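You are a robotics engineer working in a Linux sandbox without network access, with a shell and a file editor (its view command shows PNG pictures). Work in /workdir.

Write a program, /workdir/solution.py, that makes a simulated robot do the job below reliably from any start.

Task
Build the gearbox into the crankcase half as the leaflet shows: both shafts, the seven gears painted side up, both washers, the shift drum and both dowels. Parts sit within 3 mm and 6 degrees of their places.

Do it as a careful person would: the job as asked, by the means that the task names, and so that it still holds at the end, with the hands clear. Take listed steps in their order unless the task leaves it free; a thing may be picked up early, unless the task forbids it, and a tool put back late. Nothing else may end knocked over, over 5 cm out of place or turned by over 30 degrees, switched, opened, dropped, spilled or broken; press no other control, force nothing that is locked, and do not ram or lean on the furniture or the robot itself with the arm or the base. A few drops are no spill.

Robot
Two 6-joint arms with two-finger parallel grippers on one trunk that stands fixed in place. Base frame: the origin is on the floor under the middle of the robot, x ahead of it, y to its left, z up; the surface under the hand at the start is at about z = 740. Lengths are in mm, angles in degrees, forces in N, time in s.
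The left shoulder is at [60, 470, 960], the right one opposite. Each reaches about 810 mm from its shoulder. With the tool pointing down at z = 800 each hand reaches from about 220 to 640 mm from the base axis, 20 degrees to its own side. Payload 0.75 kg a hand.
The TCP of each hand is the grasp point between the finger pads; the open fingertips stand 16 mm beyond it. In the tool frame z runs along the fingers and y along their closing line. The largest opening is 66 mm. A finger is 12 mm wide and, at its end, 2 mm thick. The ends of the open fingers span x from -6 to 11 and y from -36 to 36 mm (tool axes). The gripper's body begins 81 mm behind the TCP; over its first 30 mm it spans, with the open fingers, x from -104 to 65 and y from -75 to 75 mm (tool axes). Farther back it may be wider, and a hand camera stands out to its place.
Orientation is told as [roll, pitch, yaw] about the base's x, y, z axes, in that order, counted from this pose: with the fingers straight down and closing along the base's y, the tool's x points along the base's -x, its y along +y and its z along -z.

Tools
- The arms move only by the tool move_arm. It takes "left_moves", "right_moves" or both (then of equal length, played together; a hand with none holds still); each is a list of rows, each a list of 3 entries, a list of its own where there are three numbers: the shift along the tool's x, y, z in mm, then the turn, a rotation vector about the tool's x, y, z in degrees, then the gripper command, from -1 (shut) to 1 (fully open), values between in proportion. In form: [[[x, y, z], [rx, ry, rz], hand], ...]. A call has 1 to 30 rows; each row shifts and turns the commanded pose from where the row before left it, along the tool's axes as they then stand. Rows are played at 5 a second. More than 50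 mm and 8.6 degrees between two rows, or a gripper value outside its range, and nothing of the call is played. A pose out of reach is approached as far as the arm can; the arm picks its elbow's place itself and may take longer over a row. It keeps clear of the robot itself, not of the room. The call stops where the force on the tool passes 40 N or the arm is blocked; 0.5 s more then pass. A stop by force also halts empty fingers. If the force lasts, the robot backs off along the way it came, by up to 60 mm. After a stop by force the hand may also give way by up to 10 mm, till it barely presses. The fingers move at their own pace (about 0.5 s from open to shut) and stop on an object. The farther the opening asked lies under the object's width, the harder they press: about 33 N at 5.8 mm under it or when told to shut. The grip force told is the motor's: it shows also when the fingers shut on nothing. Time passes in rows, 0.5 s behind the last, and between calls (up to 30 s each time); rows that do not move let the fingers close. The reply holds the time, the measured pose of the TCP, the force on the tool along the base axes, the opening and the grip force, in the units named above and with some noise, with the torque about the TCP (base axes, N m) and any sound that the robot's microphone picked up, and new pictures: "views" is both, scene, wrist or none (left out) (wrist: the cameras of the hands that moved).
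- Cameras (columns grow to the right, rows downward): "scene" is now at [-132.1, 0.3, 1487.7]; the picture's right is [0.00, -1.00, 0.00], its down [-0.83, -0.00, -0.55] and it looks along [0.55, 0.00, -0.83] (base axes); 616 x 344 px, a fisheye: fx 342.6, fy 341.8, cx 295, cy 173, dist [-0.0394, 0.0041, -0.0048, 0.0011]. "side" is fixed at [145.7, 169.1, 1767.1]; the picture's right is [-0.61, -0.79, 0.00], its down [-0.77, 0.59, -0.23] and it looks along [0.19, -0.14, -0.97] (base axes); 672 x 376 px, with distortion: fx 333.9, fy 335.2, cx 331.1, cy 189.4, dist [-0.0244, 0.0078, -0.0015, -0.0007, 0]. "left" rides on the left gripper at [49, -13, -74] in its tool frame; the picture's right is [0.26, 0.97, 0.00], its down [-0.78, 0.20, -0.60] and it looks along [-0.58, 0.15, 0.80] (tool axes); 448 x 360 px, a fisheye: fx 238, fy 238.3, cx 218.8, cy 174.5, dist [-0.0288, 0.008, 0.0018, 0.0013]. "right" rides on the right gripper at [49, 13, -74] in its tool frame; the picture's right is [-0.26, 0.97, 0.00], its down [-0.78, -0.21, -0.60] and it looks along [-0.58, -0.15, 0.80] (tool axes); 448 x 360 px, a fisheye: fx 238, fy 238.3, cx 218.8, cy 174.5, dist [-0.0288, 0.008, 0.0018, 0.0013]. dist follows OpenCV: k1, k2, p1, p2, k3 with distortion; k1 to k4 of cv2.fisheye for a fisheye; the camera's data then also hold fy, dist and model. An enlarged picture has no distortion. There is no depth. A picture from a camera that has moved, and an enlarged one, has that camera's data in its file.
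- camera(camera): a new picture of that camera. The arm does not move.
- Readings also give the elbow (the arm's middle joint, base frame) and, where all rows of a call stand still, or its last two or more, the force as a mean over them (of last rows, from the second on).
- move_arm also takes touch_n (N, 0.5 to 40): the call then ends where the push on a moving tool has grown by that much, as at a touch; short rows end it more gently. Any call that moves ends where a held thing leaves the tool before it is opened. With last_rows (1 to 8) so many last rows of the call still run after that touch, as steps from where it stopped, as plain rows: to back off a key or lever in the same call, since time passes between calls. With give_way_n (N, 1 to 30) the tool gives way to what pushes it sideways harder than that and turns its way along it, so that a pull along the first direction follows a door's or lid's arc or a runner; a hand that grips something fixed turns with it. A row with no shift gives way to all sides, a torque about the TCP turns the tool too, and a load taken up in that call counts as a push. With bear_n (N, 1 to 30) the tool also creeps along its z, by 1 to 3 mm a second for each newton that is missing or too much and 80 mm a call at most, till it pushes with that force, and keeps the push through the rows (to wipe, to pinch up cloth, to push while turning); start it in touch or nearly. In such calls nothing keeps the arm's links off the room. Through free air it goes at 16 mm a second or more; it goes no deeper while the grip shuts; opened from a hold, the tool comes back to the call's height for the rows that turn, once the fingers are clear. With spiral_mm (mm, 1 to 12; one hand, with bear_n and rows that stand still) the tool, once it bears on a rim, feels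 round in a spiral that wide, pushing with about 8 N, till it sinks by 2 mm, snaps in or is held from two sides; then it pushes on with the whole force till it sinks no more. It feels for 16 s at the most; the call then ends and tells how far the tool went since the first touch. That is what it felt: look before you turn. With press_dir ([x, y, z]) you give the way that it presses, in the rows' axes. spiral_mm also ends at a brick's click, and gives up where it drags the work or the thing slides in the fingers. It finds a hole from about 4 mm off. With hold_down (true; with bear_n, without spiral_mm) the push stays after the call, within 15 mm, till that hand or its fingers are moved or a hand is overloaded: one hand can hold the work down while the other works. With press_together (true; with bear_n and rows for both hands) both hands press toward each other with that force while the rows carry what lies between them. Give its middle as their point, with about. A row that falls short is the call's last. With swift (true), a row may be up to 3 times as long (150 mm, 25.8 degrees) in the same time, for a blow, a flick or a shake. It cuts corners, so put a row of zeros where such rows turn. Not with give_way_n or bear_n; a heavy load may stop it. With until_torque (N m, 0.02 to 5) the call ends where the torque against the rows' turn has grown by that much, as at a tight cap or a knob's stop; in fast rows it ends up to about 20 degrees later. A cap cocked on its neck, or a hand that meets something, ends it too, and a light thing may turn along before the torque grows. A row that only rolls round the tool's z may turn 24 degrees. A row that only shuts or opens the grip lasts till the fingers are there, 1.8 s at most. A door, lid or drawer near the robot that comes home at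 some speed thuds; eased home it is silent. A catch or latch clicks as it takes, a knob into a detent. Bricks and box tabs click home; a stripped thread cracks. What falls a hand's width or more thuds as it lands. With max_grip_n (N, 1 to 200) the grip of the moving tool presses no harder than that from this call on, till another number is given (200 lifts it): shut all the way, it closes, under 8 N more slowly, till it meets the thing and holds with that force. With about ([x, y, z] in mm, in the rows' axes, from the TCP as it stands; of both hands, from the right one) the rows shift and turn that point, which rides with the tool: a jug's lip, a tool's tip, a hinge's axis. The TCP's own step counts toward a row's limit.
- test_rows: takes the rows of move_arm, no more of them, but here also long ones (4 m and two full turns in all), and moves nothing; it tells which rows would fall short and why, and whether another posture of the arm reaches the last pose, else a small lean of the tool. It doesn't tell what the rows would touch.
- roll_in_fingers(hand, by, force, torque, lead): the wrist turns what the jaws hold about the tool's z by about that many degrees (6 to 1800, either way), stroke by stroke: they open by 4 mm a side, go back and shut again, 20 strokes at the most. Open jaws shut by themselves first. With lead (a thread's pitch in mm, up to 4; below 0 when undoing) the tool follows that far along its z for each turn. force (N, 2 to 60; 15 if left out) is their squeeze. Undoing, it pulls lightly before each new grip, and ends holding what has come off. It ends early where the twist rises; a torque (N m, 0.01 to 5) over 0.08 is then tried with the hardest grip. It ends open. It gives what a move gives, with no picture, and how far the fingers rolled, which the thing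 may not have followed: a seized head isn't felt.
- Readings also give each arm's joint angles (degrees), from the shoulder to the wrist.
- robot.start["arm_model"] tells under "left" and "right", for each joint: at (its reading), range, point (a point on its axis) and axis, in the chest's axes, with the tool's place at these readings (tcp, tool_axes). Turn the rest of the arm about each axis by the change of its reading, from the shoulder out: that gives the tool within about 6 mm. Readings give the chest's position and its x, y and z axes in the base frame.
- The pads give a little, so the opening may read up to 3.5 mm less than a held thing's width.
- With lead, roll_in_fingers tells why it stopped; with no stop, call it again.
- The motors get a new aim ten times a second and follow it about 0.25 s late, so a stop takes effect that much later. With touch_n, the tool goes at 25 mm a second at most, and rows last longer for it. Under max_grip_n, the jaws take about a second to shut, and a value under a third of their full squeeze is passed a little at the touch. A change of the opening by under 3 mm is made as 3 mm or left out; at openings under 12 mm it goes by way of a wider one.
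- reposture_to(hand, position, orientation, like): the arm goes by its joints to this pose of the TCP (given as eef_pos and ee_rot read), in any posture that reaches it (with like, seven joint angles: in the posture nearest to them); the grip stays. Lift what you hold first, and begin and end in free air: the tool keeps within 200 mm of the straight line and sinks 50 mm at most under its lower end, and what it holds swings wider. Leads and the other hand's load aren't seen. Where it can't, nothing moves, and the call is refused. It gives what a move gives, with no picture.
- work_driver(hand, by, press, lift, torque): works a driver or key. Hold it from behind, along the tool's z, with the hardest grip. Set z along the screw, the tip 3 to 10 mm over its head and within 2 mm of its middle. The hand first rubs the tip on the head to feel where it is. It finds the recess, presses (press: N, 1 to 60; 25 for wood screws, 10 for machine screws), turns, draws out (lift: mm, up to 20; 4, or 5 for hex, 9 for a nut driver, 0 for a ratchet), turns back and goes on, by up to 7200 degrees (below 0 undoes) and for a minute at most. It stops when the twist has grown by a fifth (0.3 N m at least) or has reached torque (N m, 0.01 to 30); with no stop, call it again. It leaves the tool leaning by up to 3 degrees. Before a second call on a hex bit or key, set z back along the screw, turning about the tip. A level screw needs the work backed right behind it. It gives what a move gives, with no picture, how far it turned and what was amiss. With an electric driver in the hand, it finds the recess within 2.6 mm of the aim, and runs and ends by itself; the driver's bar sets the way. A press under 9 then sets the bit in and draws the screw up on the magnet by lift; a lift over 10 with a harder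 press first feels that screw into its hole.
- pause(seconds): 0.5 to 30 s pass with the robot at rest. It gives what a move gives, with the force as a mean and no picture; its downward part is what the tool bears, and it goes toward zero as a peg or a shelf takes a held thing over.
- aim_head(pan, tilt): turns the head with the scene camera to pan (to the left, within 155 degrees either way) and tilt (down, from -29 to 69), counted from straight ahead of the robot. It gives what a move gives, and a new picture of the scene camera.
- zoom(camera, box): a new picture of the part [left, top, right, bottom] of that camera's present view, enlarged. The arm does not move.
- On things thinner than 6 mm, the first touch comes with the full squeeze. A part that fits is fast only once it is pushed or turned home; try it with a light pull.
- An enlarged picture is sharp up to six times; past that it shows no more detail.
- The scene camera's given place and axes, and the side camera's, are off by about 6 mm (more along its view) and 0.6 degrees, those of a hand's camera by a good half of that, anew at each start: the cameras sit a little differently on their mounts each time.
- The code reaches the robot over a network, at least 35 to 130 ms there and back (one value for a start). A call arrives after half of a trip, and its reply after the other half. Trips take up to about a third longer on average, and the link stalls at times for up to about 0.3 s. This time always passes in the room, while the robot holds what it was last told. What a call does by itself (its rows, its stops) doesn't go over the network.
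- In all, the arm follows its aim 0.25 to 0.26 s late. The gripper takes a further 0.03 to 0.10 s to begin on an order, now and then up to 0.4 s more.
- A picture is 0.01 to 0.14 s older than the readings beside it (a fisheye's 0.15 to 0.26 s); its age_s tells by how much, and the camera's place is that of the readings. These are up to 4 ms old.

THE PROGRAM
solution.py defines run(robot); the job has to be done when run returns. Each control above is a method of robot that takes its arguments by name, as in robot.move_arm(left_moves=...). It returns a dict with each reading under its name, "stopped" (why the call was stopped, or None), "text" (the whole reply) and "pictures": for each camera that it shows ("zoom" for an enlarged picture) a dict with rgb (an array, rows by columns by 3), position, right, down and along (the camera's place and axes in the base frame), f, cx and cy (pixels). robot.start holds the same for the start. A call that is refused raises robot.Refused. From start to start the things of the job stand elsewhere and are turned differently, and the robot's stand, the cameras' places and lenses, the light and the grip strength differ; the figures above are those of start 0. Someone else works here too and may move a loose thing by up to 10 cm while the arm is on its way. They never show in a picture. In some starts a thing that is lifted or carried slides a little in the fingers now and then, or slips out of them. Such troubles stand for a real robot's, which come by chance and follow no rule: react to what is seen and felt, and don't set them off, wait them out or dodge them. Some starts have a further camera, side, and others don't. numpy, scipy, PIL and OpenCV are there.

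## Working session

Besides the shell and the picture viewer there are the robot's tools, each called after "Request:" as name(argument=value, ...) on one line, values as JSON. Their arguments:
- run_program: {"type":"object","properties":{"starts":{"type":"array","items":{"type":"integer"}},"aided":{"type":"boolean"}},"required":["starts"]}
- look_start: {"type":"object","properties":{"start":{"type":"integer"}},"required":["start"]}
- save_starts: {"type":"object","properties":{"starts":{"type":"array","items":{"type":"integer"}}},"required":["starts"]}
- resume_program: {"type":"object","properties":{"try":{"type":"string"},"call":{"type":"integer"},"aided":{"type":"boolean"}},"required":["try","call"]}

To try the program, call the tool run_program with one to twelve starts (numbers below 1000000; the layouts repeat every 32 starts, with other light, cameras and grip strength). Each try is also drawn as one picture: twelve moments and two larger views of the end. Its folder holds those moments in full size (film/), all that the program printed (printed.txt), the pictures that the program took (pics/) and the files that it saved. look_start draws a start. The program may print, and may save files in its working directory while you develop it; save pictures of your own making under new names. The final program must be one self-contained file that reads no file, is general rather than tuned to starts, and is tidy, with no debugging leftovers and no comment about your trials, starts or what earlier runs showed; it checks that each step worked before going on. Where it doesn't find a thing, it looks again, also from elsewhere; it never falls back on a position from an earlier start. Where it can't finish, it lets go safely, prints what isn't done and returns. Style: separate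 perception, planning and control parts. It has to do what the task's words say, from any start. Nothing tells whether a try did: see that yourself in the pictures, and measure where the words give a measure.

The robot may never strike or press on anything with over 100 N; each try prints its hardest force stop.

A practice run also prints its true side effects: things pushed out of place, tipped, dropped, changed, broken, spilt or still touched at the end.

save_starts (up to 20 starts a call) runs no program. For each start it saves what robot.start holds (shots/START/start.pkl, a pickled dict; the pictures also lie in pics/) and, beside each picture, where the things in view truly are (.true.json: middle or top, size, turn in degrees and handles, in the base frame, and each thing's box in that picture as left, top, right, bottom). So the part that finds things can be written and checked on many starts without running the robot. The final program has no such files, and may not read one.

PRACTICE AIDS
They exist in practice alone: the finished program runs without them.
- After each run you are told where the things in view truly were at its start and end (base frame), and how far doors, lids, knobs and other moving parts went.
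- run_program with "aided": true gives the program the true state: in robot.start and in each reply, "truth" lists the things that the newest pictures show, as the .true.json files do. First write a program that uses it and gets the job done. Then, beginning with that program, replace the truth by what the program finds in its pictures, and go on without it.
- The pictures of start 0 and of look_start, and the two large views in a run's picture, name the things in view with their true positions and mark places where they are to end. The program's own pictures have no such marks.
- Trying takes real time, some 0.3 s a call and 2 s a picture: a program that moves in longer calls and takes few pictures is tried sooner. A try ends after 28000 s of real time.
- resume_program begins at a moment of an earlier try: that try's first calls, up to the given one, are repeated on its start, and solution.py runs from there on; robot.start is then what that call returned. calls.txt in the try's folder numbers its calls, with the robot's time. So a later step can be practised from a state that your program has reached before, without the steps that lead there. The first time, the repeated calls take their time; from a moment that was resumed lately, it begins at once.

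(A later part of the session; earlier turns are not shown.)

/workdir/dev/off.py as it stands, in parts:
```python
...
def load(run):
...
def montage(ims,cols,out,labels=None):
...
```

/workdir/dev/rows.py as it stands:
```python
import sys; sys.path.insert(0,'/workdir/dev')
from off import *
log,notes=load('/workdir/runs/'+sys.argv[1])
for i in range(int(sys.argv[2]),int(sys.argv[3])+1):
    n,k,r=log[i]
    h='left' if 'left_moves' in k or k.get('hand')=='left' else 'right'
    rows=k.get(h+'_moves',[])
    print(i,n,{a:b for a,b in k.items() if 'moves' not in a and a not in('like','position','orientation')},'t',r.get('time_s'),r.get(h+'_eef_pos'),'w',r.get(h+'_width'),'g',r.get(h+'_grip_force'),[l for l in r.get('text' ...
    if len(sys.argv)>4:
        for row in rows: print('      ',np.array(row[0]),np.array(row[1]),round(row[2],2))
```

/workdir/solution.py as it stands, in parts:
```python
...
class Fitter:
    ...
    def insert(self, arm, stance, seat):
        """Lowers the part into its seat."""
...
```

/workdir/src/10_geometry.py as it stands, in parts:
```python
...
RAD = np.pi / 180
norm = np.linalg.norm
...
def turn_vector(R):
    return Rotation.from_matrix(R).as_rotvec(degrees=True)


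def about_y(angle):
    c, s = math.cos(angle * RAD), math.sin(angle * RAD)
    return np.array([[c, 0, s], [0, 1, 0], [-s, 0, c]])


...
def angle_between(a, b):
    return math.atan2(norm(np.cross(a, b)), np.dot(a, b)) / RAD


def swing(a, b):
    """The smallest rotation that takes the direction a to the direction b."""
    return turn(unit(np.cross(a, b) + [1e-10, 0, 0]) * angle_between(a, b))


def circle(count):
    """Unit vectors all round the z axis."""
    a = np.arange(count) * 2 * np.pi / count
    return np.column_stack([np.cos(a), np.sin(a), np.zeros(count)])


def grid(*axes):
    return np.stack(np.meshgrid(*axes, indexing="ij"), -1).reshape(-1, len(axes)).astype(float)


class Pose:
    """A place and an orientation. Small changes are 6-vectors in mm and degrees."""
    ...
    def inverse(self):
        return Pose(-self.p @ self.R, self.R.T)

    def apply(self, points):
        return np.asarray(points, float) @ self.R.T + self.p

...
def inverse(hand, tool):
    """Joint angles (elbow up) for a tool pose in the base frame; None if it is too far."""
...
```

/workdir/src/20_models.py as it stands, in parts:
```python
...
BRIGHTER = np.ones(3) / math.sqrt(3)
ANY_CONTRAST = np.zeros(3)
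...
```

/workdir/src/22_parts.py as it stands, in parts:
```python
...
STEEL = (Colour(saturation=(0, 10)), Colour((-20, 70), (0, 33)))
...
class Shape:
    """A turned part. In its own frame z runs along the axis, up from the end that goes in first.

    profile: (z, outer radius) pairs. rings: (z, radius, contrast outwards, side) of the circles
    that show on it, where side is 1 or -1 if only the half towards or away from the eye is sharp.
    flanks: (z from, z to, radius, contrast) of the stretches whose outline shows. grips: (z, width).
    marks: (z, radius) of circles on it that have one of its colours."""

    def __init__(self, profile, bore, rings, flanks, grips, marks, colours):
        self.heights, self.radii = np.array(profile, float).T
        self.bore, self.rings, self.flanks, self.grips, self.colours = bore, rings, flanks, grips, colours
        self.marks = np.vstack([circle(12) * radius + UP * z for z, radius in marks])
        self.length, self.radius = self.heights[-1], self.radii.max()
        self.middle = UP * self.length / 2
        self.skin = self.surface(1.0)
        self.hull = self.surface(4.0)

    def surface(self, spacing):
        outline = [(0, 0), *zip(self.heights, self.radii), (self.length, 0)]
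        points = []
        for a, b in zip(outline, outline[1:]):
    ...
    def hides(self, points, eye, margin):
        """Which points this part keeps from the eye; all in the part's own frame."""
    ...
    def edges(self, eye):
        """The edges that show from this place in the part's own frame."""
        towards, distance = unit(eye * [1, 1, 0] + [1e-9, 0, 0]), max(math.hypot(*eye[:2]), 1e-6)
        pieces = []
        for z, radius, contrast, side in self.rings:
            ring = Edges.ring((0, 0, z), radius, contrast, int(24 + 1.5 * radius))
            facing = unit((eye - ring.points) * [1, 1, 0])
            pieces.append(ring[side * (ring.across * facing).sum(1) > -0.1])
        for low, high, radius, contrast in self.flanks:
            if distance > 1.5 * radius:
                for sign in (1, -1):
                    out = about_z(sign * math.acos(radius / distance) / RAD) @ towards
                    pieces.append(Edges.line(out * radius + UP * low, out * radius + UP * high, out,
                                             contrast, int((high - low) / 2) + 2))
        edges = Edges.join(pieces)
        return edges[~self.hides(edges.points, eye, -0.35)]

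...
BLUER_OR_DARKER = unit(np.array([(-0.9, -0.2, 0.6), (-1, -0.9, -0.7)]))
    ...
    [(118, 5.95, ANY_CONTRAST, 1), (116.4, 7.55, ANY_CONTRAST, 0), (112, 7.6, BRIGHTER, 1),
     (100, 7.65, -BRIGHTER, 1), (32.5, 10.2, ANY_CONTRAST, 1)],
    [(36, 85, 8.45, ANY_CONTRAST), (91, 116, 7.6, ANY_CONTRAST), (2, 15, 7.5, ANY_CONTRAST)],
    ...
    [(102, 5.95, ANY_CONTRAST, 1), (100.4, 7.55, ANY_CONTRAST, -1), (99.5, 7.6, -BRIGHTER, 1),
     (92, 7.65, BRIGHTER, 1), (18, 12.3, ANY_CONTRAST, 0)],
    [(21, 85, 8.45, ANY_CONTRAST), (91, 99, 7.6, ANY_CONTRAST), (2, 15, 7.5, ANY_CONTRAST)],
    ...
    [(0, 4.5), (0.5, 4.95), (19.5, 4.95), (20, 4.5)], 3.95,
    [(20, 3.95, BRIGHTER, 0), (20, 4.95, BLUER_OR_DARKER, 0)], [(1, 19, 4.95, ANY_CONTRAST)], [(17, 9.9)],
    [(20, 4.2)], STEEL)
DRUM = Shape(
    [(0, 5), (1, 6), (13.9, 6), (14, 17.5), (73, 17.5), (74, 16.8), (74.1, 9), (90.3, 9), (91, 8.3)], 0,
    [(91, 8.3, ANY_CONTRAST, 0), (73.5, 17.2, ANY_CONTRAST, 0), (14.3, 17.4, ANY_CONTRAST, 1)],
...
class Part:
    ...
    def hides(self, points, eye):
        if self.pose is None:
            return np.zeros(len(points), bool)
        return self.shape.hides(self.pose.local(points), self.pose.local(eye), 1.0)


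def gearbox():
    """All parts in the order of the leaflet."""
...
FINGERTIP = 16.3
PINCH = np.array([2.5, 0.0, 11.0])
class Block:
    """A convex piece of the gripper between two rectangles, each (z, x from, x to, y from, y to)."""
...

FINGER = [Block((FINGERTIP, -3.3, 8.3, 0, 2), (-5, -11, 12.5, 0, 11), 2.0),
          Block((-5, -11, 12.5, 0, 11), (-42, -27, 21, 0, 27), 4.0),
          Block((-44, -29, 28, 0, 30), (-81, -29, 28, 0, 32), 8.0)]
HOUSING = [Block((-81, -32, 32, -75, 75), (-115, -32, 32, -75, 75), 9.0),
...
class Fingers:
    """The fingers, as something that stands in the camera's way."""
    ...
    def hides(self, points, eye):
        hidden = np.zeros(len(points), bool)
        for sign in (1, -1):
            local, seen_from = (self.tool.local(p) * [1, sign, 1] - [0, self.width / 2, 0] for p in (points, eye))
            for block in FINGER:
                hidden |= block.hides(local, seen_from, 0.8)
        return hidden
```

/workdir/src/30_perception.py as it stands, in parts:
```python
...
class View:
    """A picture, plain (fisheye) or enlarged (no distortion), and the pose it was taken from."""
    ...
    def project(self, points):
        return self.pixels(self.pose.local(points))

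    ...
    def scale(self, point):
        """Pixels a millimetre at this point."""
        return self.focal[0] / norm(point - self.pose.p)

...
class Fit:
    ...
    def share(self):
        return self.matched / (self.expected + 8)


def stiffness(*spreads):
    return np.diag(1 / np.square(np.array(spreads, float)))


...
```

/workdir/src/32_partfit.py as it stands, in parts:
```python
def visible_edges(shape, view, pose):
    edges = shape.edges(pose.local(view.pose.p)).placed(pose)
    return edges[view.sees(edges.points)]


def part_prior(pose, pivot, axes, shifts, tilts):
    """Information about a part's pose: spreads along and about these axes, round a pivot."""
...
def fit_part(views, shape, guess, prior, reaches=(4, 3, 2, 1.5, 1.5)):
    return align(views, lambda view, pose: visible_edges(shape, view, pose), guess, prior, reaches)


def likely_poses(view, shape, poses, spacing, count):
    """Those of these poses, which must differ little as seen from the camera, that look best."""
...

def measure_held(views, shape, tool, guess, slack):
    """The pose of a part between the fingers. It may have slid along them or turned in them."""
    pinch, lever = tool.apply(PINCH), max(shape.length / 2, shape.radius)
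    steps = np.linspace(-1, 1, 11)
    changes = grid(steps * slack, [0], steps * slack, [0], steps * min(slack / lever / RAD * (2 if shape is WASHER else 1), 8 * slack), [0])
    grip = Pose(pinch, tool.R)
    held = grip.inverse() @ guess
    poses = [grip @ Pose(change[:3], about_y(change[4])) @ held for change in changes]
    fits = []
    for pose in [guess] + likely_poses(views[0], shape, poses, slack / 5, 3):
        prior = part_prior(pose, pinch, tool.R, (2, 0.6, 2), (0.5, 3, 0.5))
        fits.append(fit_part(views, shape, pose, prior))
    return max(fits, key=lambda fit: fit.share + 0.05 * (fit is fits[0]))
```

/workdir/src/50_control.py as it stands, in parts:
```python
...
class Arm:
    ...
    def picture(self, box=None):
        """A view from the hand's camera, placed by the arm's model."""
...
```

```bash
cd /workdir; python3 dev/rows.py 016_start0 155 160 1 | cut -c1-330; python3 dev/rows.py 016_start0 173 175 1 | cut -c1-330;  python3 dev/rows.py 016_start24 246 248 1 | cut -c1-330; python3 dev/rows.py 016_start18 435 437 1 | cut -c1-330
```

```text
155 move_arm {} t 226.9 [634.6, 201.8, 763.8] w 63.0 g 0.1 []
       [-2.45 -0.68  1.29] [-0.13 -0.56  0.13] 0.91
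156 move_arm {} t 227.7 [634.1, 202.0, 758.6] w 63.0 g 0.0 []
       [ 1.16 -0.08  3.85] [-0.02  0.02 -0.03] 0.91
157 move_arm {'max_grip_n': 200} t 228.8 [635.1, 201.8, 758.8] w 48.2 g 33.2 []
       [0. 0. 0.] [0. 0. 0.] -1.0
       [0. 0. 0.] [0. 0. 0.] -1.0
158 move_arm {} t 231.3 [635.2, 202.9, 896.6] w 0.0 g 25.8 ['stopped in row 7 (left hand): the held thing left the tool; the commanded pose is now the measured one']
       [-13.32   1.07 -20.35] [-0.44 -1.77 -0.08] -1.0
       [ -9.54   1.38 -26.2 ] [-0.06  0.01 -0.08] -1.0
       [-11.16   1.62 -27.23] [-0.1  -0.24 -0.09] -1.0
       [ -9.62   1.45 -26.2 ] [-0.07  0.01 -0.11] -1.0
       [ -9.63   1.46 -26.21] [-0.07  0.01 -0.12] -1.0
       [ -9.64   1.47 -26.22] [-0.07  0.01 -0.14] -1.0
       [ -9.66   1.47 -26.24] [-0.07  0.   -0.17] -1.0
       [ 9.97 -3.54 22.71] [0.55 2.19 0.36] -1.0
       [ -2.72 -28.59  -0.09] [ 1.46 -0.01  3.88] -1.0
       [ -3.47 -28.51   0.16] [ 1.46 -0.03  3.89] -1.0
       [ -4.21 -28.4    0.4 ] [ 1.46 -0.05  3.9 ] -1.0
       [ -4.95 -28.28   0.64] [ 1.46 -0.07  3.9 ] -1.0
       [ -5.69 -28.13   0.89] [ 1.45 -0.09  3.91] -1.0
       [ -6.43 -27.96   1.13] [ 1.45 -0.11  3.92] -1.0
       [ -7.17 -27.77   1.38] [ 1.45 -0.13  3.92] -1.0
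       [ -7.9  -27.55   1.63] [ 1.45 -0.15  3.93] -1.0
       [ -8.62 -27.32   1.88] [ 1.45 -0.17  3.93] -1.0
       [ -9.34 -27.06   2.13] [ 1.45 -0.19  3.94] -1.0
       [-10.06 -26.77   2.38] [ 1.44 -0.21  3.94] -1.0
       [-10.77 -26.47   2.63] [ 1.44 -0.23  3.95] -1.0
       [ -7.1    2.57 -20.95] [-1.01 -1.81  0.09] -1.0
       [ 5.99 -0.83 16.58] [0.03 0.   0.1 ] -1.0
       [0. 0. 0.] [0. 0. 0.] -1.0
       [0. 0. 0.] [0. 0. 0.] -1.0
159 pause {'seconds': 0.5} t 232.3 [261.2, -524.6, 1043.5] w 65.6 g 0.1 []
160 reposture_to {'hand': 'left'} t 233.1 [634.6, 203.8, 892.7] w 0.0 g 25.1 []
173 move_arm {} t 252.6 [633.5, 203.9, 759.7] w 62.8 g 0.2 []
       [ 0.92 -1.12  2.26] [ 0.02  0.38 -0.  ] 0.91
174 move_arm {'max_grip_n': 200} t 254.2 [633.4, 203.5, 759.6] w 48.2 g 32.8 []
       [0. 0. 0.] [0. 0. 0.] -1.0
       [0. 0. 0.] [0. 0. 0.] -1.0
175 move_arm {} t 256.6 [633.1, 204.1, 869.3] w 0.0 g 22.5 ['stopped in row 6 (left hand): the held thing left the tool; the commanded pose is now the measured one']
       [-14.75   3.51 -21.63] [-0.35 -2.31 -0.01] -1.0
       [ -9.6    1.33 -26.2 ] [-0.07  0.01 -0.08] -1.0
       [ -9.98   1.41 -26.43] [-0.08 -0.05 -0.09] -1.0
       [ -9.63   1.39 -26.2 ] [-0.07  0.01 -0.11] -1.0
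       [ -9.64   1.41 -26.21] [-0.07  0.01 -0.13] -1.0
       [ -9.65   1.42 -26.22] [-0.07  0.01 -0.15] -1.0
       [ -9.66   1.41 -26.24] [-0.07  0.   -0.17] -1.0
       [ 9.86 -3.51 22.59] [0.56 2.18 0.35] -1.0
       [ -3.06 -28.53   0.08] [ 1.43 -0.01  3.86] -1.0
       [ -3.78 -28.45   0.31] [ 1.43 -0.03  3.86] -1.0
       [ -4.5  -28.35   0.54] [ 1.43 -0.05  3.87] -1.0
       [ -5.22 -28.23   0.77] [ 1.43 -0.07  3.88] -1.0
       [ -5.94 -28.09   1.01] [ 1.43 -0.09  3.89] -1.0
       [ -6.66 -27.92   1.24] [ 1.43 -0.11  3.89] -1.0
       [ -7.38 -27.73   1.48] [ 1.43 -0.13  3.9 ] -1.0
       [ -8.09 -27.53   1.71] [ 1.42 -0.15  3.91] -1.0
       [ -8.8  -27.3    1.95] [ 1.42 -0.16  3.91] -1.0
       [ -9.5  -27.04   2.19] [ 1.42 -0.18  3.92] -1.0
       [-10.2  -26.77   2.43] [ 1.42 -0.2   3.92] -1.0
       [-10.89 -26.48   2.67] [ 1.42 -0.22  3.93] -1.0
       [ -7.08   2.53 -20.95] [-1.   -1.82  0.09] -1.0
       [ 5.99 -0.85 16.6 ] [0.03 0.   0.11] -1.0
       [0. 0. 0.] [0. 0. 0.] -1.0
       [0. 0. 0.] [0. 0. 0.] -1.0
246 move_arm {} t 364.0 [304.8, 233.3, 756.0] w 49.9 g 0.0 []
       [-0.43  2.32  1.63] [0.05 0.   0.05] 0.52
247 move_arm {'max_grip_n': 200} t 365.2 [305.2, 233.8, 755.8] w 34.5 g 24.9 []
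       [0. 0. 0.] [0. 0. 0.] -1.0
       [0. 0. 0.] [0. 0. 0.] -1.0
248 move_arm {} t 368.3 [315.4, 215.1, 924.3] w 0.0 g 19.5 ['heard: thud, thud, thud', 'stopped in row 10 (left hand): the held thing left the tool; the commanded pose is now the measured one']
       [ -1.9   -0.64 -13.67] [-0.   -1.49 -0.01] -1.0
       [  9.48  -0.08 -26.31] [-0.04  0.   -0.07] -1.0
       [  7.46  -0.07 -28.12] [-0.03 -0.37 -0.08] -1.0
       [  9.46  -0.12 -26.44] [-0.01  0.   -0.09] -1.0
       [  9.47  -0.13 -26.44] [ 0.    0.   -0.09] -1.0
       [  9.49  -0.15 -26.43] [ 0.01  0.   -0.09] -1.0
       [  9.51  -0.16 -26.42] [ 0.02  0.   -0.09] -1.0
       [-3.4  -1.1  10.18] [0.1  1.43 0.08] -1.0
       [-19.61  -5.71  -7.1 ] [ 0.66 -2.1  -7.68] -1.0
       [-18.46  -8.67  -6.16] [ 0.97 -1.98 -7.67] -1.0
       [-16.81 -11.38  -5.24] [ 1.26 -1.81 -7.65] -1.0
       [-14.71 -13.74  -4.33] [ 1.51 -1.59 -7.63] -1.0
       [-12.24 -15.68  -3.44] [ 1.74 -1.35 -7.62] -1.0
       [ -9.5  -17.14  -2.58] [ 1.92 -1.07 -7.6 ] -1.0
       [ -6.57 -18.09  -1.76] [ 2.06 -0.76 -7.59] -1.0
       [ -3.56 -18.49  -0.97] [ 2.15 -0.44 -7.57] -1.0
       [ -0.56 -18.36  -0.22] [ 2.19 -0.11 -7.56] -1.0
       [  2.32 -17.7    0.48] [ 2.18  0.23 -7.55] -1.0
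       [  4.98 -16.56   1.13] [ 2.12  0.56 -7.54] -1.0
       [  7.35 -15.     1.73] [ 2.01  0.87 -7.53] -1.0
       [  9.36 -13.07   2.27] [ 1.85  1.17 -7.52] -1.0
       [ 10.95 -10.85   2.75] [ 1.65  1.44 -7.51] -1.0
       [12.09 -8.45  3.17] [ 1.41  1.67 -7.5 ] -1.0
       [12.74 -5.93  3.53] [ 1.14  1.87 -7.49] -1.0
       [12.92 -3.41  3.81] [ 0.84  2.02 -7.49] -1.0
       [  6.23  -1.95 -20.99] [1.15 1.35 0.52] -1.0
       [-5.84  0.61 16.11] [-0.01 -0.01  0.05] -1.0
       [0. 0. 0.] [0. 0. 0.] -1.0
       [0. 0. 0.] [0. 0. 0.] -1.0
435 move_arm {} t 620.2 [349.1, -25.8, 756.2] w 54.9 g 0.0 []
       [-1.29  1.3   8.89] [-0.65  0.08 -0.1 ] 0.67
       [-1.24 -0.64  3.59] [ 0.02 -0.01 -0.04] 0.67
436 move_arm {'max_grip_n': 200} t 621.4 [349.4, -25.5, 755.7] w 40.0 g 23.3 []
       [0. 0. 0.] [0. 0. 0.] -1.0
       [0. 0. 0.] [0. 0. 0.] -1.0
437 move_arm {} t 623.9 [347.8, -26.0, 879.1] w 0.0 g 18.5 ['stopped in row 6 (right hand): the held thing left the tool; the commanded pose is now the measured one']
       [  5.83  -4.01 -18.75] [ 1.56 -0.25  0.26] -1.0
       [  8.31   0.47 -24.23] [ 0.01 -0.04 -0.04] -1.0
       [  8.81  -1.92 -26.34] [ 0.43 -0.08  0.1 ] -1.0
       [  8.28   0.39 -24.3 ] [ 0.01 -0.04 -0.05] -1.0
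       [  8.27   0.39 -24.31] [ 0.01 -0.04 -0.05] -1.0
       [  8.26   0.4  -24.31] [ 0.02 -0.04 -0.06] -1.0
       [  8.25   0.41 -24.32] [ 0.02 -0.04 -0.06] -1.0
       [  8.24   0.43 -24.32] [ 0.02 -0.03 -0.07] -1.0
       [-4.82 -0.08 18.99] [-1.75  0.15 -0.2 ] -1.0
       [ 2.01 -1.81  1.98] [ 0.08 -1.18  7.71] -1.0
       [ 1.84 -2.09  1.87] [-0.05 -1.17  7.72] -1.0
       [ 1.62 -2.36  1.76] [-0.17 -1.16  7.72] -1.0
       [ 1.37 -2.6   1.65] [-0.3  -1.13  7.73] -1.0
       [ 1.07 -2.82  1.53] [-0.42 -1.09  7.74] -1.0
       [ 0.74 -3.    1.42] [-0.53 -1.04  7.74] -1.0
       [ 0.38 -3.14  1.3 ] [-0.64 -0.97  7.75] -1.0
       [-0.01 -3.23  1.18] [-0.74 -0.9   7.75] -1.0
       [-0.42 -3.28  1.06] [-0.83 -0.81  7.76] -1.0
       [-0.84 -3.27  0.95] [-0.91 -0.72  7.76] -1.0
       [-1.26 -3.2   0.83] [-0.98 -0.61  7.77] -1.0
       [-1.69 -3.08  0.71] [-1.04 -0.5   7.77] -1.0
       [-2.1  -2.9   0.59] [-1.09 -0.39  7.78] -1.0
       [-2.49 -2.66  0.46] [-1.12 -0.27  7.78] -1.0
       [-2.86 -2.36  0.34] [-1.14 -0.15  7.78] -1.0
       [-3.19 -2.01  0.22] [-1.15 -0.02  7.79] -1.0
       [-3.48 -1.61  0.1 ] [-1.15  0.1   7.79] -1.0
       [-3.71 -1.17 -0.02] [-1.13  0.22  7.79] -1.0
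       [-3.89 -0.7  -0.15] [-1.1   0.34  7.79] -1.0
       [-4.01 -0.2  -0.27] [-1.06  0.46  7.8 ] -1.0
       [-4.06  0.33 -0.39] [-1.    0.57  7.8 ] -1.0
```

```bash
cd /workdir; cat dev/fd.py | head -30; cat > dev/replay.py <<'EOF'
"""replays a try offline with its own solution.py and collects the inputs of the fits"""
import sys; sys.path.insert(0,'/workdir/dev')
from off import *
from multiprocessing import Pool
class Done(BaseException): pass
class Fake:
    class Refused(Exception): pass
    def __init__(s,log,upto): s.log=log; s.i=0; s.start=log[0][2]; s.upto=upto
    def __getattr__(s,name):
        def call(**k):
            s.i+=1
            if s.i>=min(s.upto,len(s.log)) or s.log[s.i][0]!=name: raise Done()
            r=s.log[s.i][2]
            if 'refused' in r: raise s.Refused()
            return r
        return call
def one(a):
    run,upto=a
    d='/workdir/runs/'+run; log,notes=load(d); os.makedirs('/tmp/rp',exist_ok=True); os.chdir('/tmp/rp')
    G={'__name__':'sol'}; import types; m=types.ModuleType('sol'); sys.modules['sol']=m; G=m.__dict__
    exec(open(d+'/solution.py').read(),G)
    R=Fake(log,upto); out=[]; G['trace']=lambda *a:None; G['show']=lambda *a:None; G['print']=lambda *a:None
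    P=lambda p:None if p is None else (p.p,p.R)
    W=G['Workplace']; mh=W.measure_held; f=G['measure_held']; cur={}
    def hook(views,shape,tool,guess,slack):
        if slack==3:
            out.append(dict(run=run,i=R.i,name=cur['part'].name,view=P(views[0].pose),balance=cur['arm'].balance,tool=P(tool),width=cur['arm'].width,guess=P(guess),parts=[P(p.pose) for p in cur['w'].parts]))
        return f(views,shape,tool,guess,slack)
    def mh2(s,arm,part,held):
        cur.update(w=s,arm=arm,part=part); return mh(s,arm,part,held)
    G['measure_held']=hook; W.measure_held=mh2
    try: G['main'](R)
    except Done: pass
    print(run,'got to',R.i,len(out),flush=True)
    return out
if __name__=='__main__':
    with Pool(2) as P: res=sum(P.map(one,[('016_start0',525),('016_start2',520),('016_start7',480),('016_start18',490),('016_start22',585),('016_start24',250)],1),[])
    pickle.dump(res,open('/workdir/dev/held.pkl','wb'))
EOF
time OMP_NUM_THREADS=1 python3 dev/replay.py
```

```text
"""finder data"""
import sys; sys.path.insert(0,'/workdir/dev')
from off import *
import time
exec(source())
def trace(*a): pass
def data(d):
    log,notes=load(d)
    sc=[n for n in notes if n[1]=='scene'][0]
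    cam=Pose(sc[2],sc[3]); base=Pose(sc[4],sc[5])@Pose(-shoulder('left'))
    bench=Relief.of_bench(base)
    truth=[n for n in notes if n[1]=='truth'][0][2]
    T={t['name']:np.array(t['centre']) for t in truth}; O=T['main shaft']*[1,1,0]+[-85,188.8,0]
    for t in truth: t['b']=np.array(t['centre'])-O
    i=[k for k,l in enumerate(log) if l[0]=='aim_head'][0]
    B=white_balance(View(picture(log,i),cam)); scene=View(picture(log,i),cam,B,[bench])
    HB={}
    for n in notes:
        if n[1]=='view' and log[n[0]][1]['camera'] not in HB:
            b=white_balance(View(picture(log,n[0]),Pose(n[3],n[4]),1,[Fingers(Pose(n[5],n[6]),n[7])]))
            if (b!=1).any(): HB[log[n[0]][1]['camera']]=b
    tiles=[View(picture(log,n[0]),cam,B,[bench]) for n in notes if n[1]=='tile']
    hands=[View(picture(log,n[0]),Pose(n[3],n[4]),HB.get(log[n[0]][1]['camera'],1),[Fingers(Pose(n[5],n[6]),n[7]),bench]) for n in notes if n[1]=='view']
    drums=[View(picture(log,n[0]),Pose(n[3],n[4]),HB.get(log[n[0]][1]['camera'],1),[Fingers(Pose(n[5],n[6]),n[7]),bench]) for n in notes if n[1]=='drum']
    return dict(bench=bench,truth=truth,scene=scene,tiles=tiles,hands=hands,drums=drums,base=base)
RUNS=sorted(glob.glob('/workdir/runs/015_*'),key=lambda d:int(d.split('start')[1]))
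NAMES={**{c+' marked gear':GEARS[c] for c in GEARS},'thrust washer':WASHER,'case dowel':DOWEL,'shift drum':DRUM}

def draw(v,shape,pose,label,S=220):
    m=pose.apply(shape.middle); c=v.project(m); r=(max(shape.length/2,shape.radius)+10)*v.scale(m)*1.1
016_start2 got to 520 16
016_start0 got to 525 17
016_start7 got to 480 15
016_start18 got to 490 13
016_start24 got to 250 5
016_start22 got to 585 19
real	3m58.709s
user	7m30.500s
sys	0m3.454s
```

```bash
cd /workdir; cat > dev/h1.py <<'EOF'
exec(open('/workdir/dev/fd.py').read())
H=pickle.load(open('/workdir/dev/held.pkl','rb')); LOGS={}
def case(h):
    if h['run'] not in LOGS: LOGS[h['run']]=load('/workdir/runs/'+h['run'])[0]
    parts=gearbox()
    for p,q in zip(parts,h['parts']): p.pose=None if q is None else Pose(*q)
    part=[p for p in parts if p.name==h['name']][0]; tool=Pose(*h['tool'])
    v=View(picture(LOGS[h['run']],h['i']),Pose(*h['view']),h['balance'],[Fingers(tool,h['width'])]+[p for p in parts if p is not part])
    return v,part,tool,Pose(*h['guess'])
def pic(v,shape,poses,S=400):
    s=S/max(v.size); im=np.clip(cv2.resize((np.maximum(v.rgb,0)/255)**0.7*255,None,fx=s,fy=s,interpolation=cv2.INTER_CUBIC),0,255).astype(np.uint8)
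    for pose,c in zip(poses,[(255,0,255),(0,255,0)]):
        for x,y in v.project(visible_edges(shape,v,pose).points): cv2.circle(im,(int(round((x+.5)*s-.5)),int(round((y+.5)*s-.5))),1,c,-1)
    return im
EOF
cat > dev/h2.py <<'EOF'
exec(open('/workdir/dev/h1.py').read())
ims=[];L=[]
for h in H:
    if 'dowel' in h['name'] and (h['run'],h['i']) in [('016_start0',508),('016_start7',443),('016_start7',475),('016_start22',534),('016_start22',575),('016_start0',520)]:
        v,part,tool,g=case(h); ims.append(pic(v,part.shape,[],520)); L.append(f"{h['run']}:{h['i']}"); print(v.size, v.scale(g.p))
montage(ims,3,'a.png',L)
EOF
python3 dev/h2.py
```

```text
[448 448] 11.492392280824438
[448 448] 10.455666271584949
[448 448] 10.77497734864909
[448 448] 11.162802592680332
[448 448] 11.441483811341087
[448 448] 11.154764564729007
```

View /workdir/view/a.png

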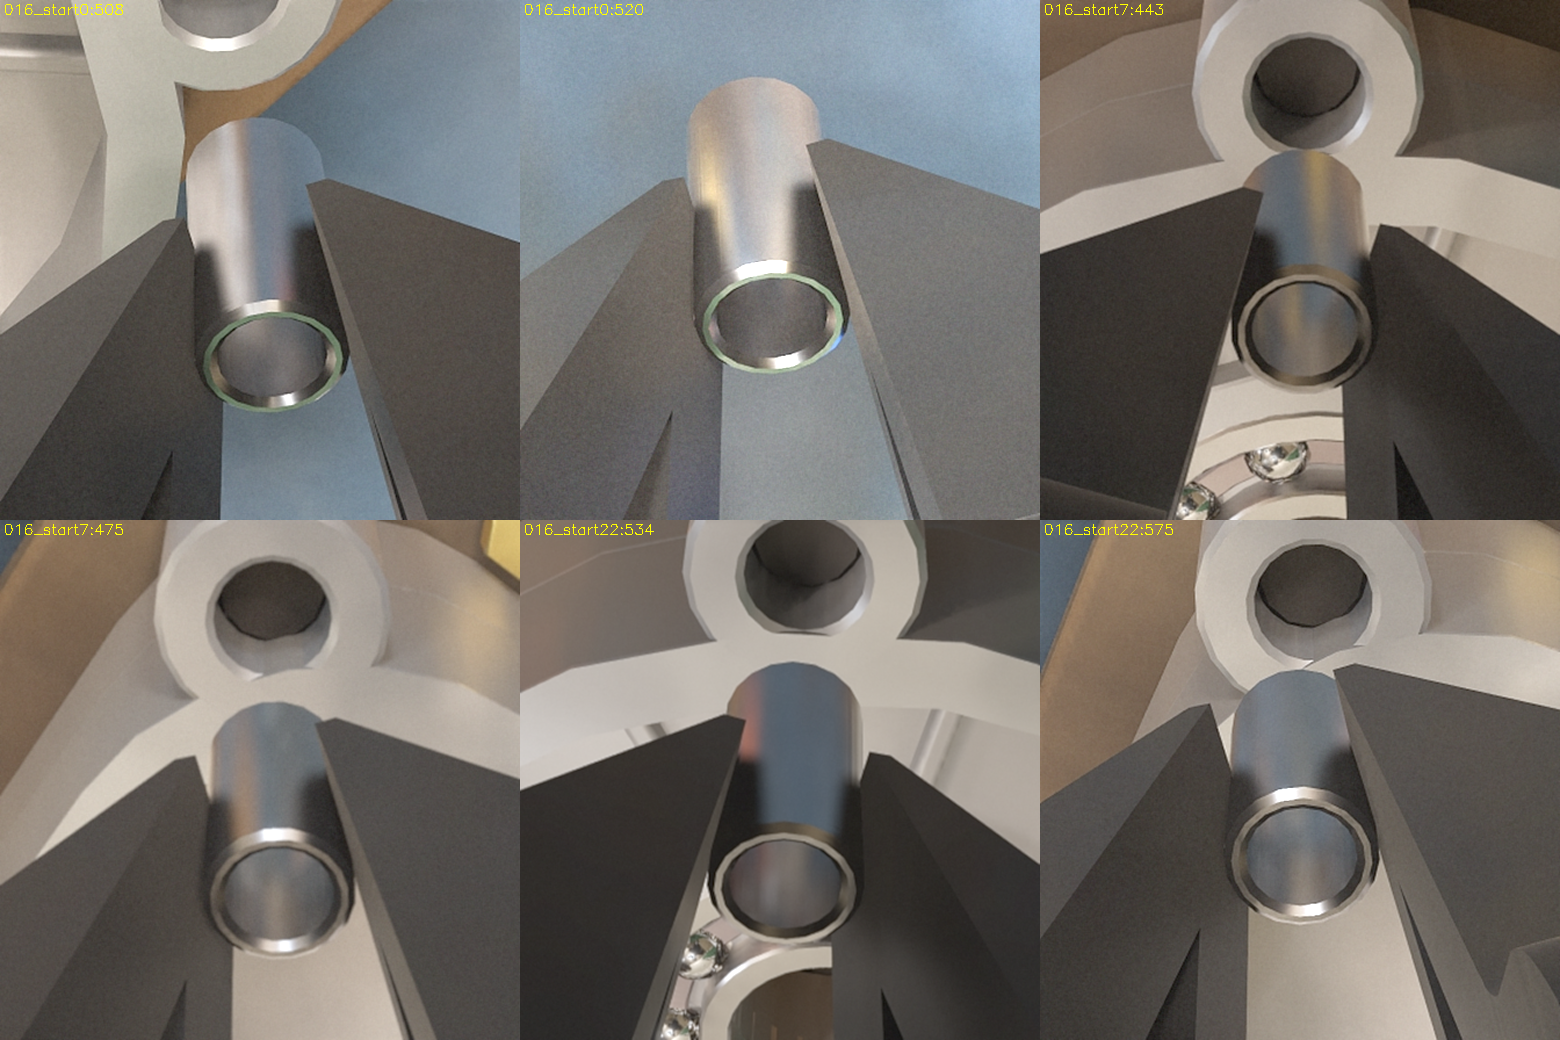

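```bash
cd /workdir; cat > dev/h3.py <<'EOF'
exec(open('/workdir/dev/h1.py').read())
SEC=eval(sys.argv[1]); ims=[];L=[]
for h in H:
    if (h['run'],h['i']) in [('016_start0',508),('016_start7',443),('016_start7',475),('016_start22',534),('016_start22',575),('016_start2',444),('016_start0',195),('016_start18',88)]:
        v,part,tool,g=case(h); im=pic(v,part.shape,[],400); S=400/448; w=h['width']+1.3
        for sg in (1,-1):
            C=[tool.apply([(x,sg*(y+w/2),z) for x,y in [(a,c),(b,c),(b,d),(a,d)]]) for z,a,b,c,d in SEC]
            segs=[(c[k],c[(k+1)%4]) for c in C for k in range(4)]+[(c[k],e[k]) for c,e in zip(C,C[1:]) for k in range(4)]
            for a,b in segs:
                P=(v.project(np.linspace(a,b,12))+.5)*S-.5
                cv2.polylines(im,[np.round(P).astype(np.int32)],False,(255,0,255),1)
        ims.append(im); L.append(f"{h['run']}:{h['i']}")
montage(ims,4,'a.png',L)
EOF
python3 dev/h3.py "[(16.3,-3.3,8.3,0,2),(-5,-11,12.5,1,11),(-42,-27,21,3,27)]"
```

```text
(no output)
```

View /workdir/view/a.png

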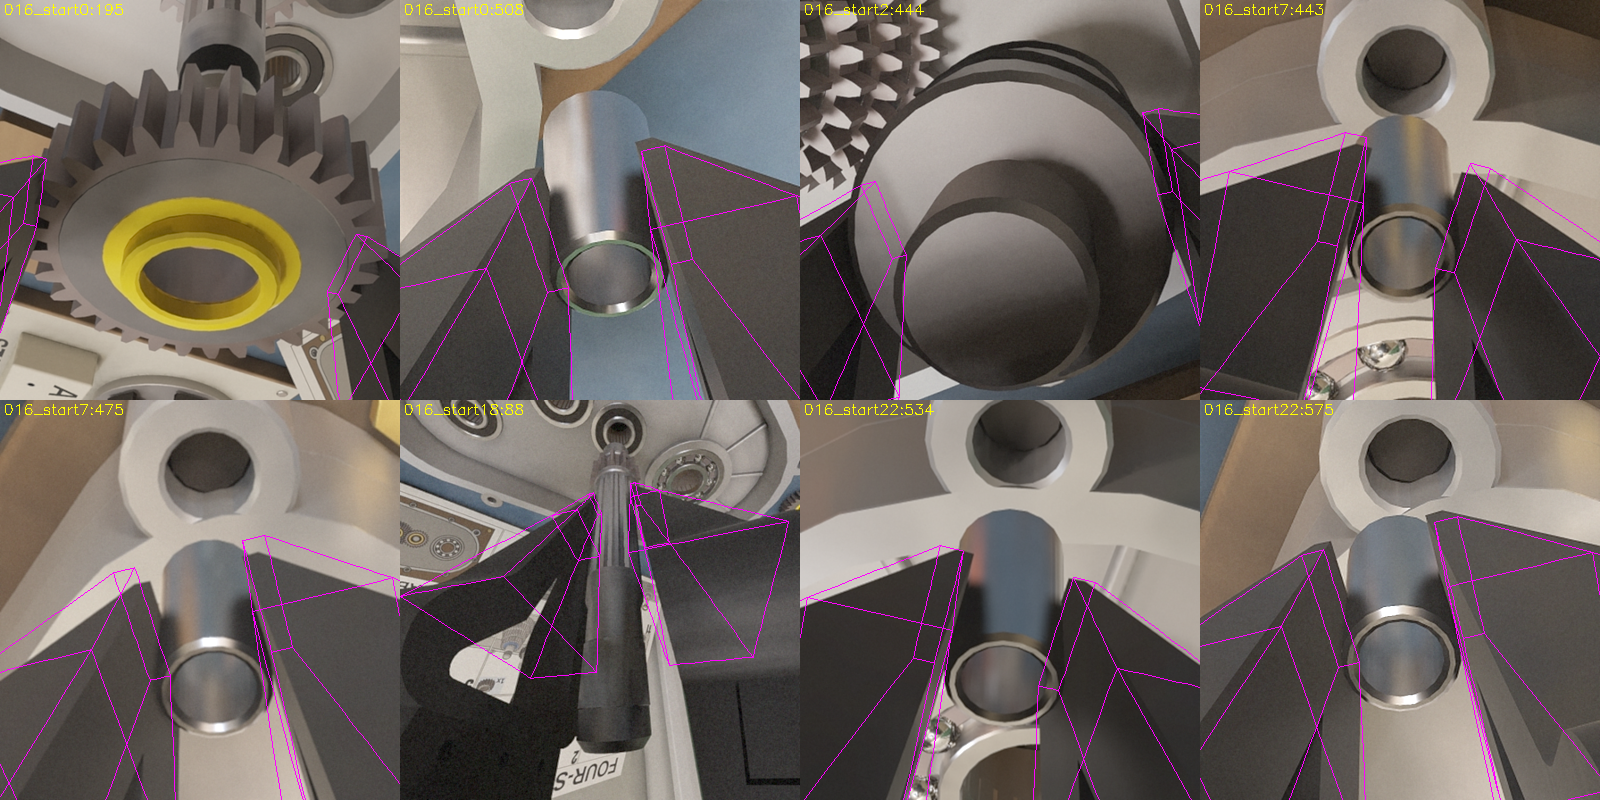

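```bash
cd /workdir; cp -r src src_old2; python3 - <<'EOF'
import re
def sub(f,a,b,n=1):
    s=open(f).read(); assert a in s,(f,a); open(f,'w').write(s.replace(a,b) if n==0 else s.replace(a,b,n))
f='src/22_parts.py'
sub(f,'''    marks: (z, radius) of circles on it that have one of its colours."""

    def __init__(self, profile, bore, rings, flanks, grips, marks, colours):
        self.heights, self.radii = np.array(profile, float).T
''','''    marks: (z, radius) of circles on it that have one of its colours.
    details: the rings that show in their stead from close by."""

    def __init__(self, profile, bore, rings, flanks, grips, marks, colours, details=None):
        self.heights, self.radii = np.array(profile, float).T
        self.details = details or rings
''')
sub(f,"for z, radius, contrast, side in self.rings:","for z, radius, contrast, side in self.rings if norm(eye) > 130 else self.details:")
sub(f,'''    [(20, 3.95, BRIGHTER, 0), (20, 4.95, BLUER_OR_DARKER, 0)], [(1, 19, 4.95, ANY_CONTRAST)], [(17, 9.9)],
    [(20, 4.2)], STEEL)''','''    [(20, 3.95, BRIGHTER, 0), (20, 4.95, BLUER_OR_DARKER, 0)], [(1, 19, 4.95, ANY_CONTRAST)], [(17, 9.9)],
    [(20, 4.2)], STEEL,
    [(20, 3.95, ANY_CONTRAST, 0), (20, 4.45, ANY_CONTRAST, 0), (19.45, 4.95, ANY_CONTRAST, 1),
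     (0.55, 4.95, ANY_CONTRAST, 1)])''')
sub(f,'''FINGER = [Block((FINGERTIP, -3.3, 8.3, 0, 2), (-5, -11, 12.5, 0, 11), 2.0),
          Block((-5, -11, 12.5, 0, 11), (-42, -27, 21, 0, 27), 4.0),
          Block((-44, -29, 28, 0, 30), (-81, -29, 28, 0, 32), 8.0)]''','''FINGER = [Block((FINGERTIP, -3.3, 8.3, 0.6, 2.2), (-5, -11, 12.5, 1.8, 11.3), 2.0),
          Block((-5, -11, 12.5, 1.8, 11.3), (-42, -27, 21, 4, 27), 4.0),
          Block((-44, -29, 28, 4, 30), (-81, -29, 28, 4, 32), 8.0)]''')
sub(f,"block.hides(local, seen_from, 0.8)","block.hides(local, seen_from, 0.0)")
sub(f,"(32.5, 10.2, ANY_CONTRAST, 1)],","(32.5, 10.2, ANY_CONTRAST, 1), (1.5, 7.5, ANY_CONTRAST, 1)],")
sub(f,"(18, 12.3, ANY_CONTRAST, 0)],","(18, 12.3, ANY_CONTRAST, 0), (1.5, 7.5, ANY_CONTRAST, 1)],")
f='src/30_perception.py'
sub(f,'''        return self.matched / (self.expected + 8)
''','''        return self.matched / (self.expected + 8)

    @property
    def evidence(self):
        return self.matched - 0.3 * (self.expected - self.matched)
''')
f='src/32_partfit.py'
s=open(f).read(); i=s.index('def measure_held')
open(f,'w').write(s[:i]+'''def measure_held(views, shape, tool, guess, slack, swings=(0,)):
    """The pose of a part between the fingers.

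    It may have slid along them by the slack, and turned in them by about one of the swings."""
    pinch, lever = tool.apply(PINCH), max(shape.length / 2, shape.radius)
    steps, grip = np.linspace(-1, 1, 11), Pose(pinch, tool.R)
    changes = grid(steps * slack, [0], steps * slack, steps * min(slack / lever / RAD, 9))
    held, starts = grip.inverse() @ guess, [guess]
    for swung in swings:
        poses = [grip @ Pose(change[:3], about_y(swung + change[3])) @ held for change in changes]
        starts += likely_poses(views[0], shape, poses, slack / 5, 3 if swung == 0 else 1)
    fits = [fit_part(views, shape, pose, part_prior(pose, pinch, tool.R, (2, 0.8, 2), (0.5, 3, 0.5)))
            for pose in starts]

    def merit(fit):
        moved = norm(fit.pose.apply(shape.hull) - guess.apply(shape.hull), axis=1).max()
        return fit.evidence - min(8, (moved / 2) ** 2) - angle_between(fit.pose.axis, guess.axis) / 4

    return max(fits, key=merit)

''')
EOF
cat > dev/h4.py <<'EOF'
exec(open('/workdir/dev/h1.py').read())
from multiprocessing import Pool
def one(h):
    v,part,tool,g=case(h); t=time.time()
    f=measure_held([v],part.shape,tool,g,3); f2=measure_held([v],part.shape,tool,g,8,(-30,-15,0,15,30))
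    def d(f):
        a,b=tool.inverse()@g,tool.inverse()@f.pose
        return f"{f.matched:3d}/{f.expected:3d} {b.p-a.p} {turn_vector(swing(a.axis,b.axis))[1]:5.1f}"
    same=norm(f.pose.apply(part.shape.hull)-f2.pose.apply(part.shape.hull),axis=1).max()
    return f"{h['run'][9:]}:{h['i']} {h['name'][:16]:16s} {d(f)}"+(f"  WIDE {d(f2)}" if same>1.0 else ''), pic(v,part.shape,[f.pose,f2.pose],260), f.share
with Pool(2) as P: R=P.map(one,[h for h in H if re.search(sys.argv[1],h['name'])])
for r in R: print(r[0])
montage([r[1] for r in R][:30],6,'a.png',[r[0][:20] for r in R])
EOF
time OMP_NUM_THREADS=1 python3 dev/h4.py "dowel|drum|shaft$"
```

```text
0:66 main shaft       127/184 [-1.48 -0.67 -0.27]  -1.5
0:96 countershaft     140/178 [-1.77 -0.3   0.11]  -1.5
0:479 shift drum        71/171 [ 1.23 -0.39 -0.67]   1.8  WIDE  71/173 [ 3.17 -0.22  2.16]   5.1
0:508 left dowel        87/ 97 [ 0.44  0.37 -0.85]  -1.2
0:512 left dowel        50/ 91 [-0.1  -0.74  5.73]   8.9  WIDE  88/ 97 [11.86  0.45 -8.35]  19.8
0:516 left dowel        53/ 90 [ 0.82 -0.56  4.86]  10.1  WIDE  87/ 97 [11.99  0.51 -8.33]  20.3
0:520 left dowel        50/ 90 [ 3.81 -0.21 -0.97]   8.9  WIDE  57/ 95 [10.72  0.18 -5.19]  22.4
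0:523 left dowel        38/ 90 [ 2.1  -0.25  3.58]   6.9  WIDE  58/ 93 [12.16  0.37  2.44]  35.5
2:74 main shaft       113/188 [-1.12  0.29  2.75]  -0.9  WIDE 112/187 [1.47 0.99 1.97]   0.8
2:119 countershaft     146/171 [-1.32  0.82 -0.25]  -2.0
2:444 shift drum        77/115 [-2.4  -0.31  2.04]   0.4  WIDE  73/171 [1.31 0.67 1.56]   2.3
2:476 shift drum        18/105 [-4.99 -0.17 -2.16]  -1.8  WIDE  56/128 [23.71  1.24 -3.05]  21.4
2:501 shift drum        10/117 [-0.91  0.16  0.4 ]  -0.7  WIDE  56/129 [23.95  1.17 -3.04]  21.6
2:518 shift drum        19/103 [-6.08 -0.1  -2.66]  -6.2  WIDE  58/131 [23.    0.62 -2.75]  20.7
7:70 main shaft       121/188 [-1.3   1.33 -0.49]  -1.3
7:113 countershaft     127/167 [-3.24  0.9  -0.18]  -4.1  WIDE 118/168 [-4.59  0.57 -0.18]  -5.0
7:403 shift drum        77/174 [-2.77  1.72  1.81]  -1.3
7:443 left dowel        76/ 89 [ 0.61 -0.25 -1.47]  -0.7
7:475 right dowel       80/ 94 [-2.06  0.44 -1.86]  -0.1  WIDE  56/ 94 [-3.56 -0.06  1.79]   1.6
7:478 right dowel       51/ 97 [-1.34 -1.06  1.11]  -2.0  WIDE  41/ 77 [-4.84  0.08  1.47]  -9.1
18:88 main shaft        67/102 [-1.47  0.54 -0.68]  -1.4  WIDE  56/104 [-1.57  0.43  0.22]  -1.1
18:124 countershaft      76/106 [ 0.39  0.54 -0.4 ]   0.0
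22:65 main shaft       140/191 [-2.03 -0.41 -0.38]  -1.4  WIDE 123/188 [-4.51 -0.5  -0.  ]  -2.7
22:104 countershaft     125/175 [-1.14 -0.15 -0.42]  -1.3
22:504 shift drum        74/175 [ 4.15  0.59 -0.64]   2.7  WIDE  77/175 [-0.4   0.34  1.97]   1.2
22:534 left dowel        87/103 [ 0.11  0.12 -2.06]  -0.7
22:575 right dowel       84/102 [ 0.29  0.16 -1.54]  -0.8
22:578 right dowel       63/ 98 [-2.39 -0.26  4.12]  -0.3  WIDE  65/101 [-4.29 -0.4   0.98]  -9.7
22:581 right dowel       70/101 [-1.54 -0.55  1.65]  -2.6  WIDE  63/100 [ 0.05 -0.1  -0.1 ]   0.3
24:86 main shaft        89/129 [-2.71  0.74 -0.71]  -2.7
24:126 countershaft     114/155 [-0.52  0.51 -1.19]  -1.3
real	0m12.557s
user	0m22.729s
sys	0m0.869s
```

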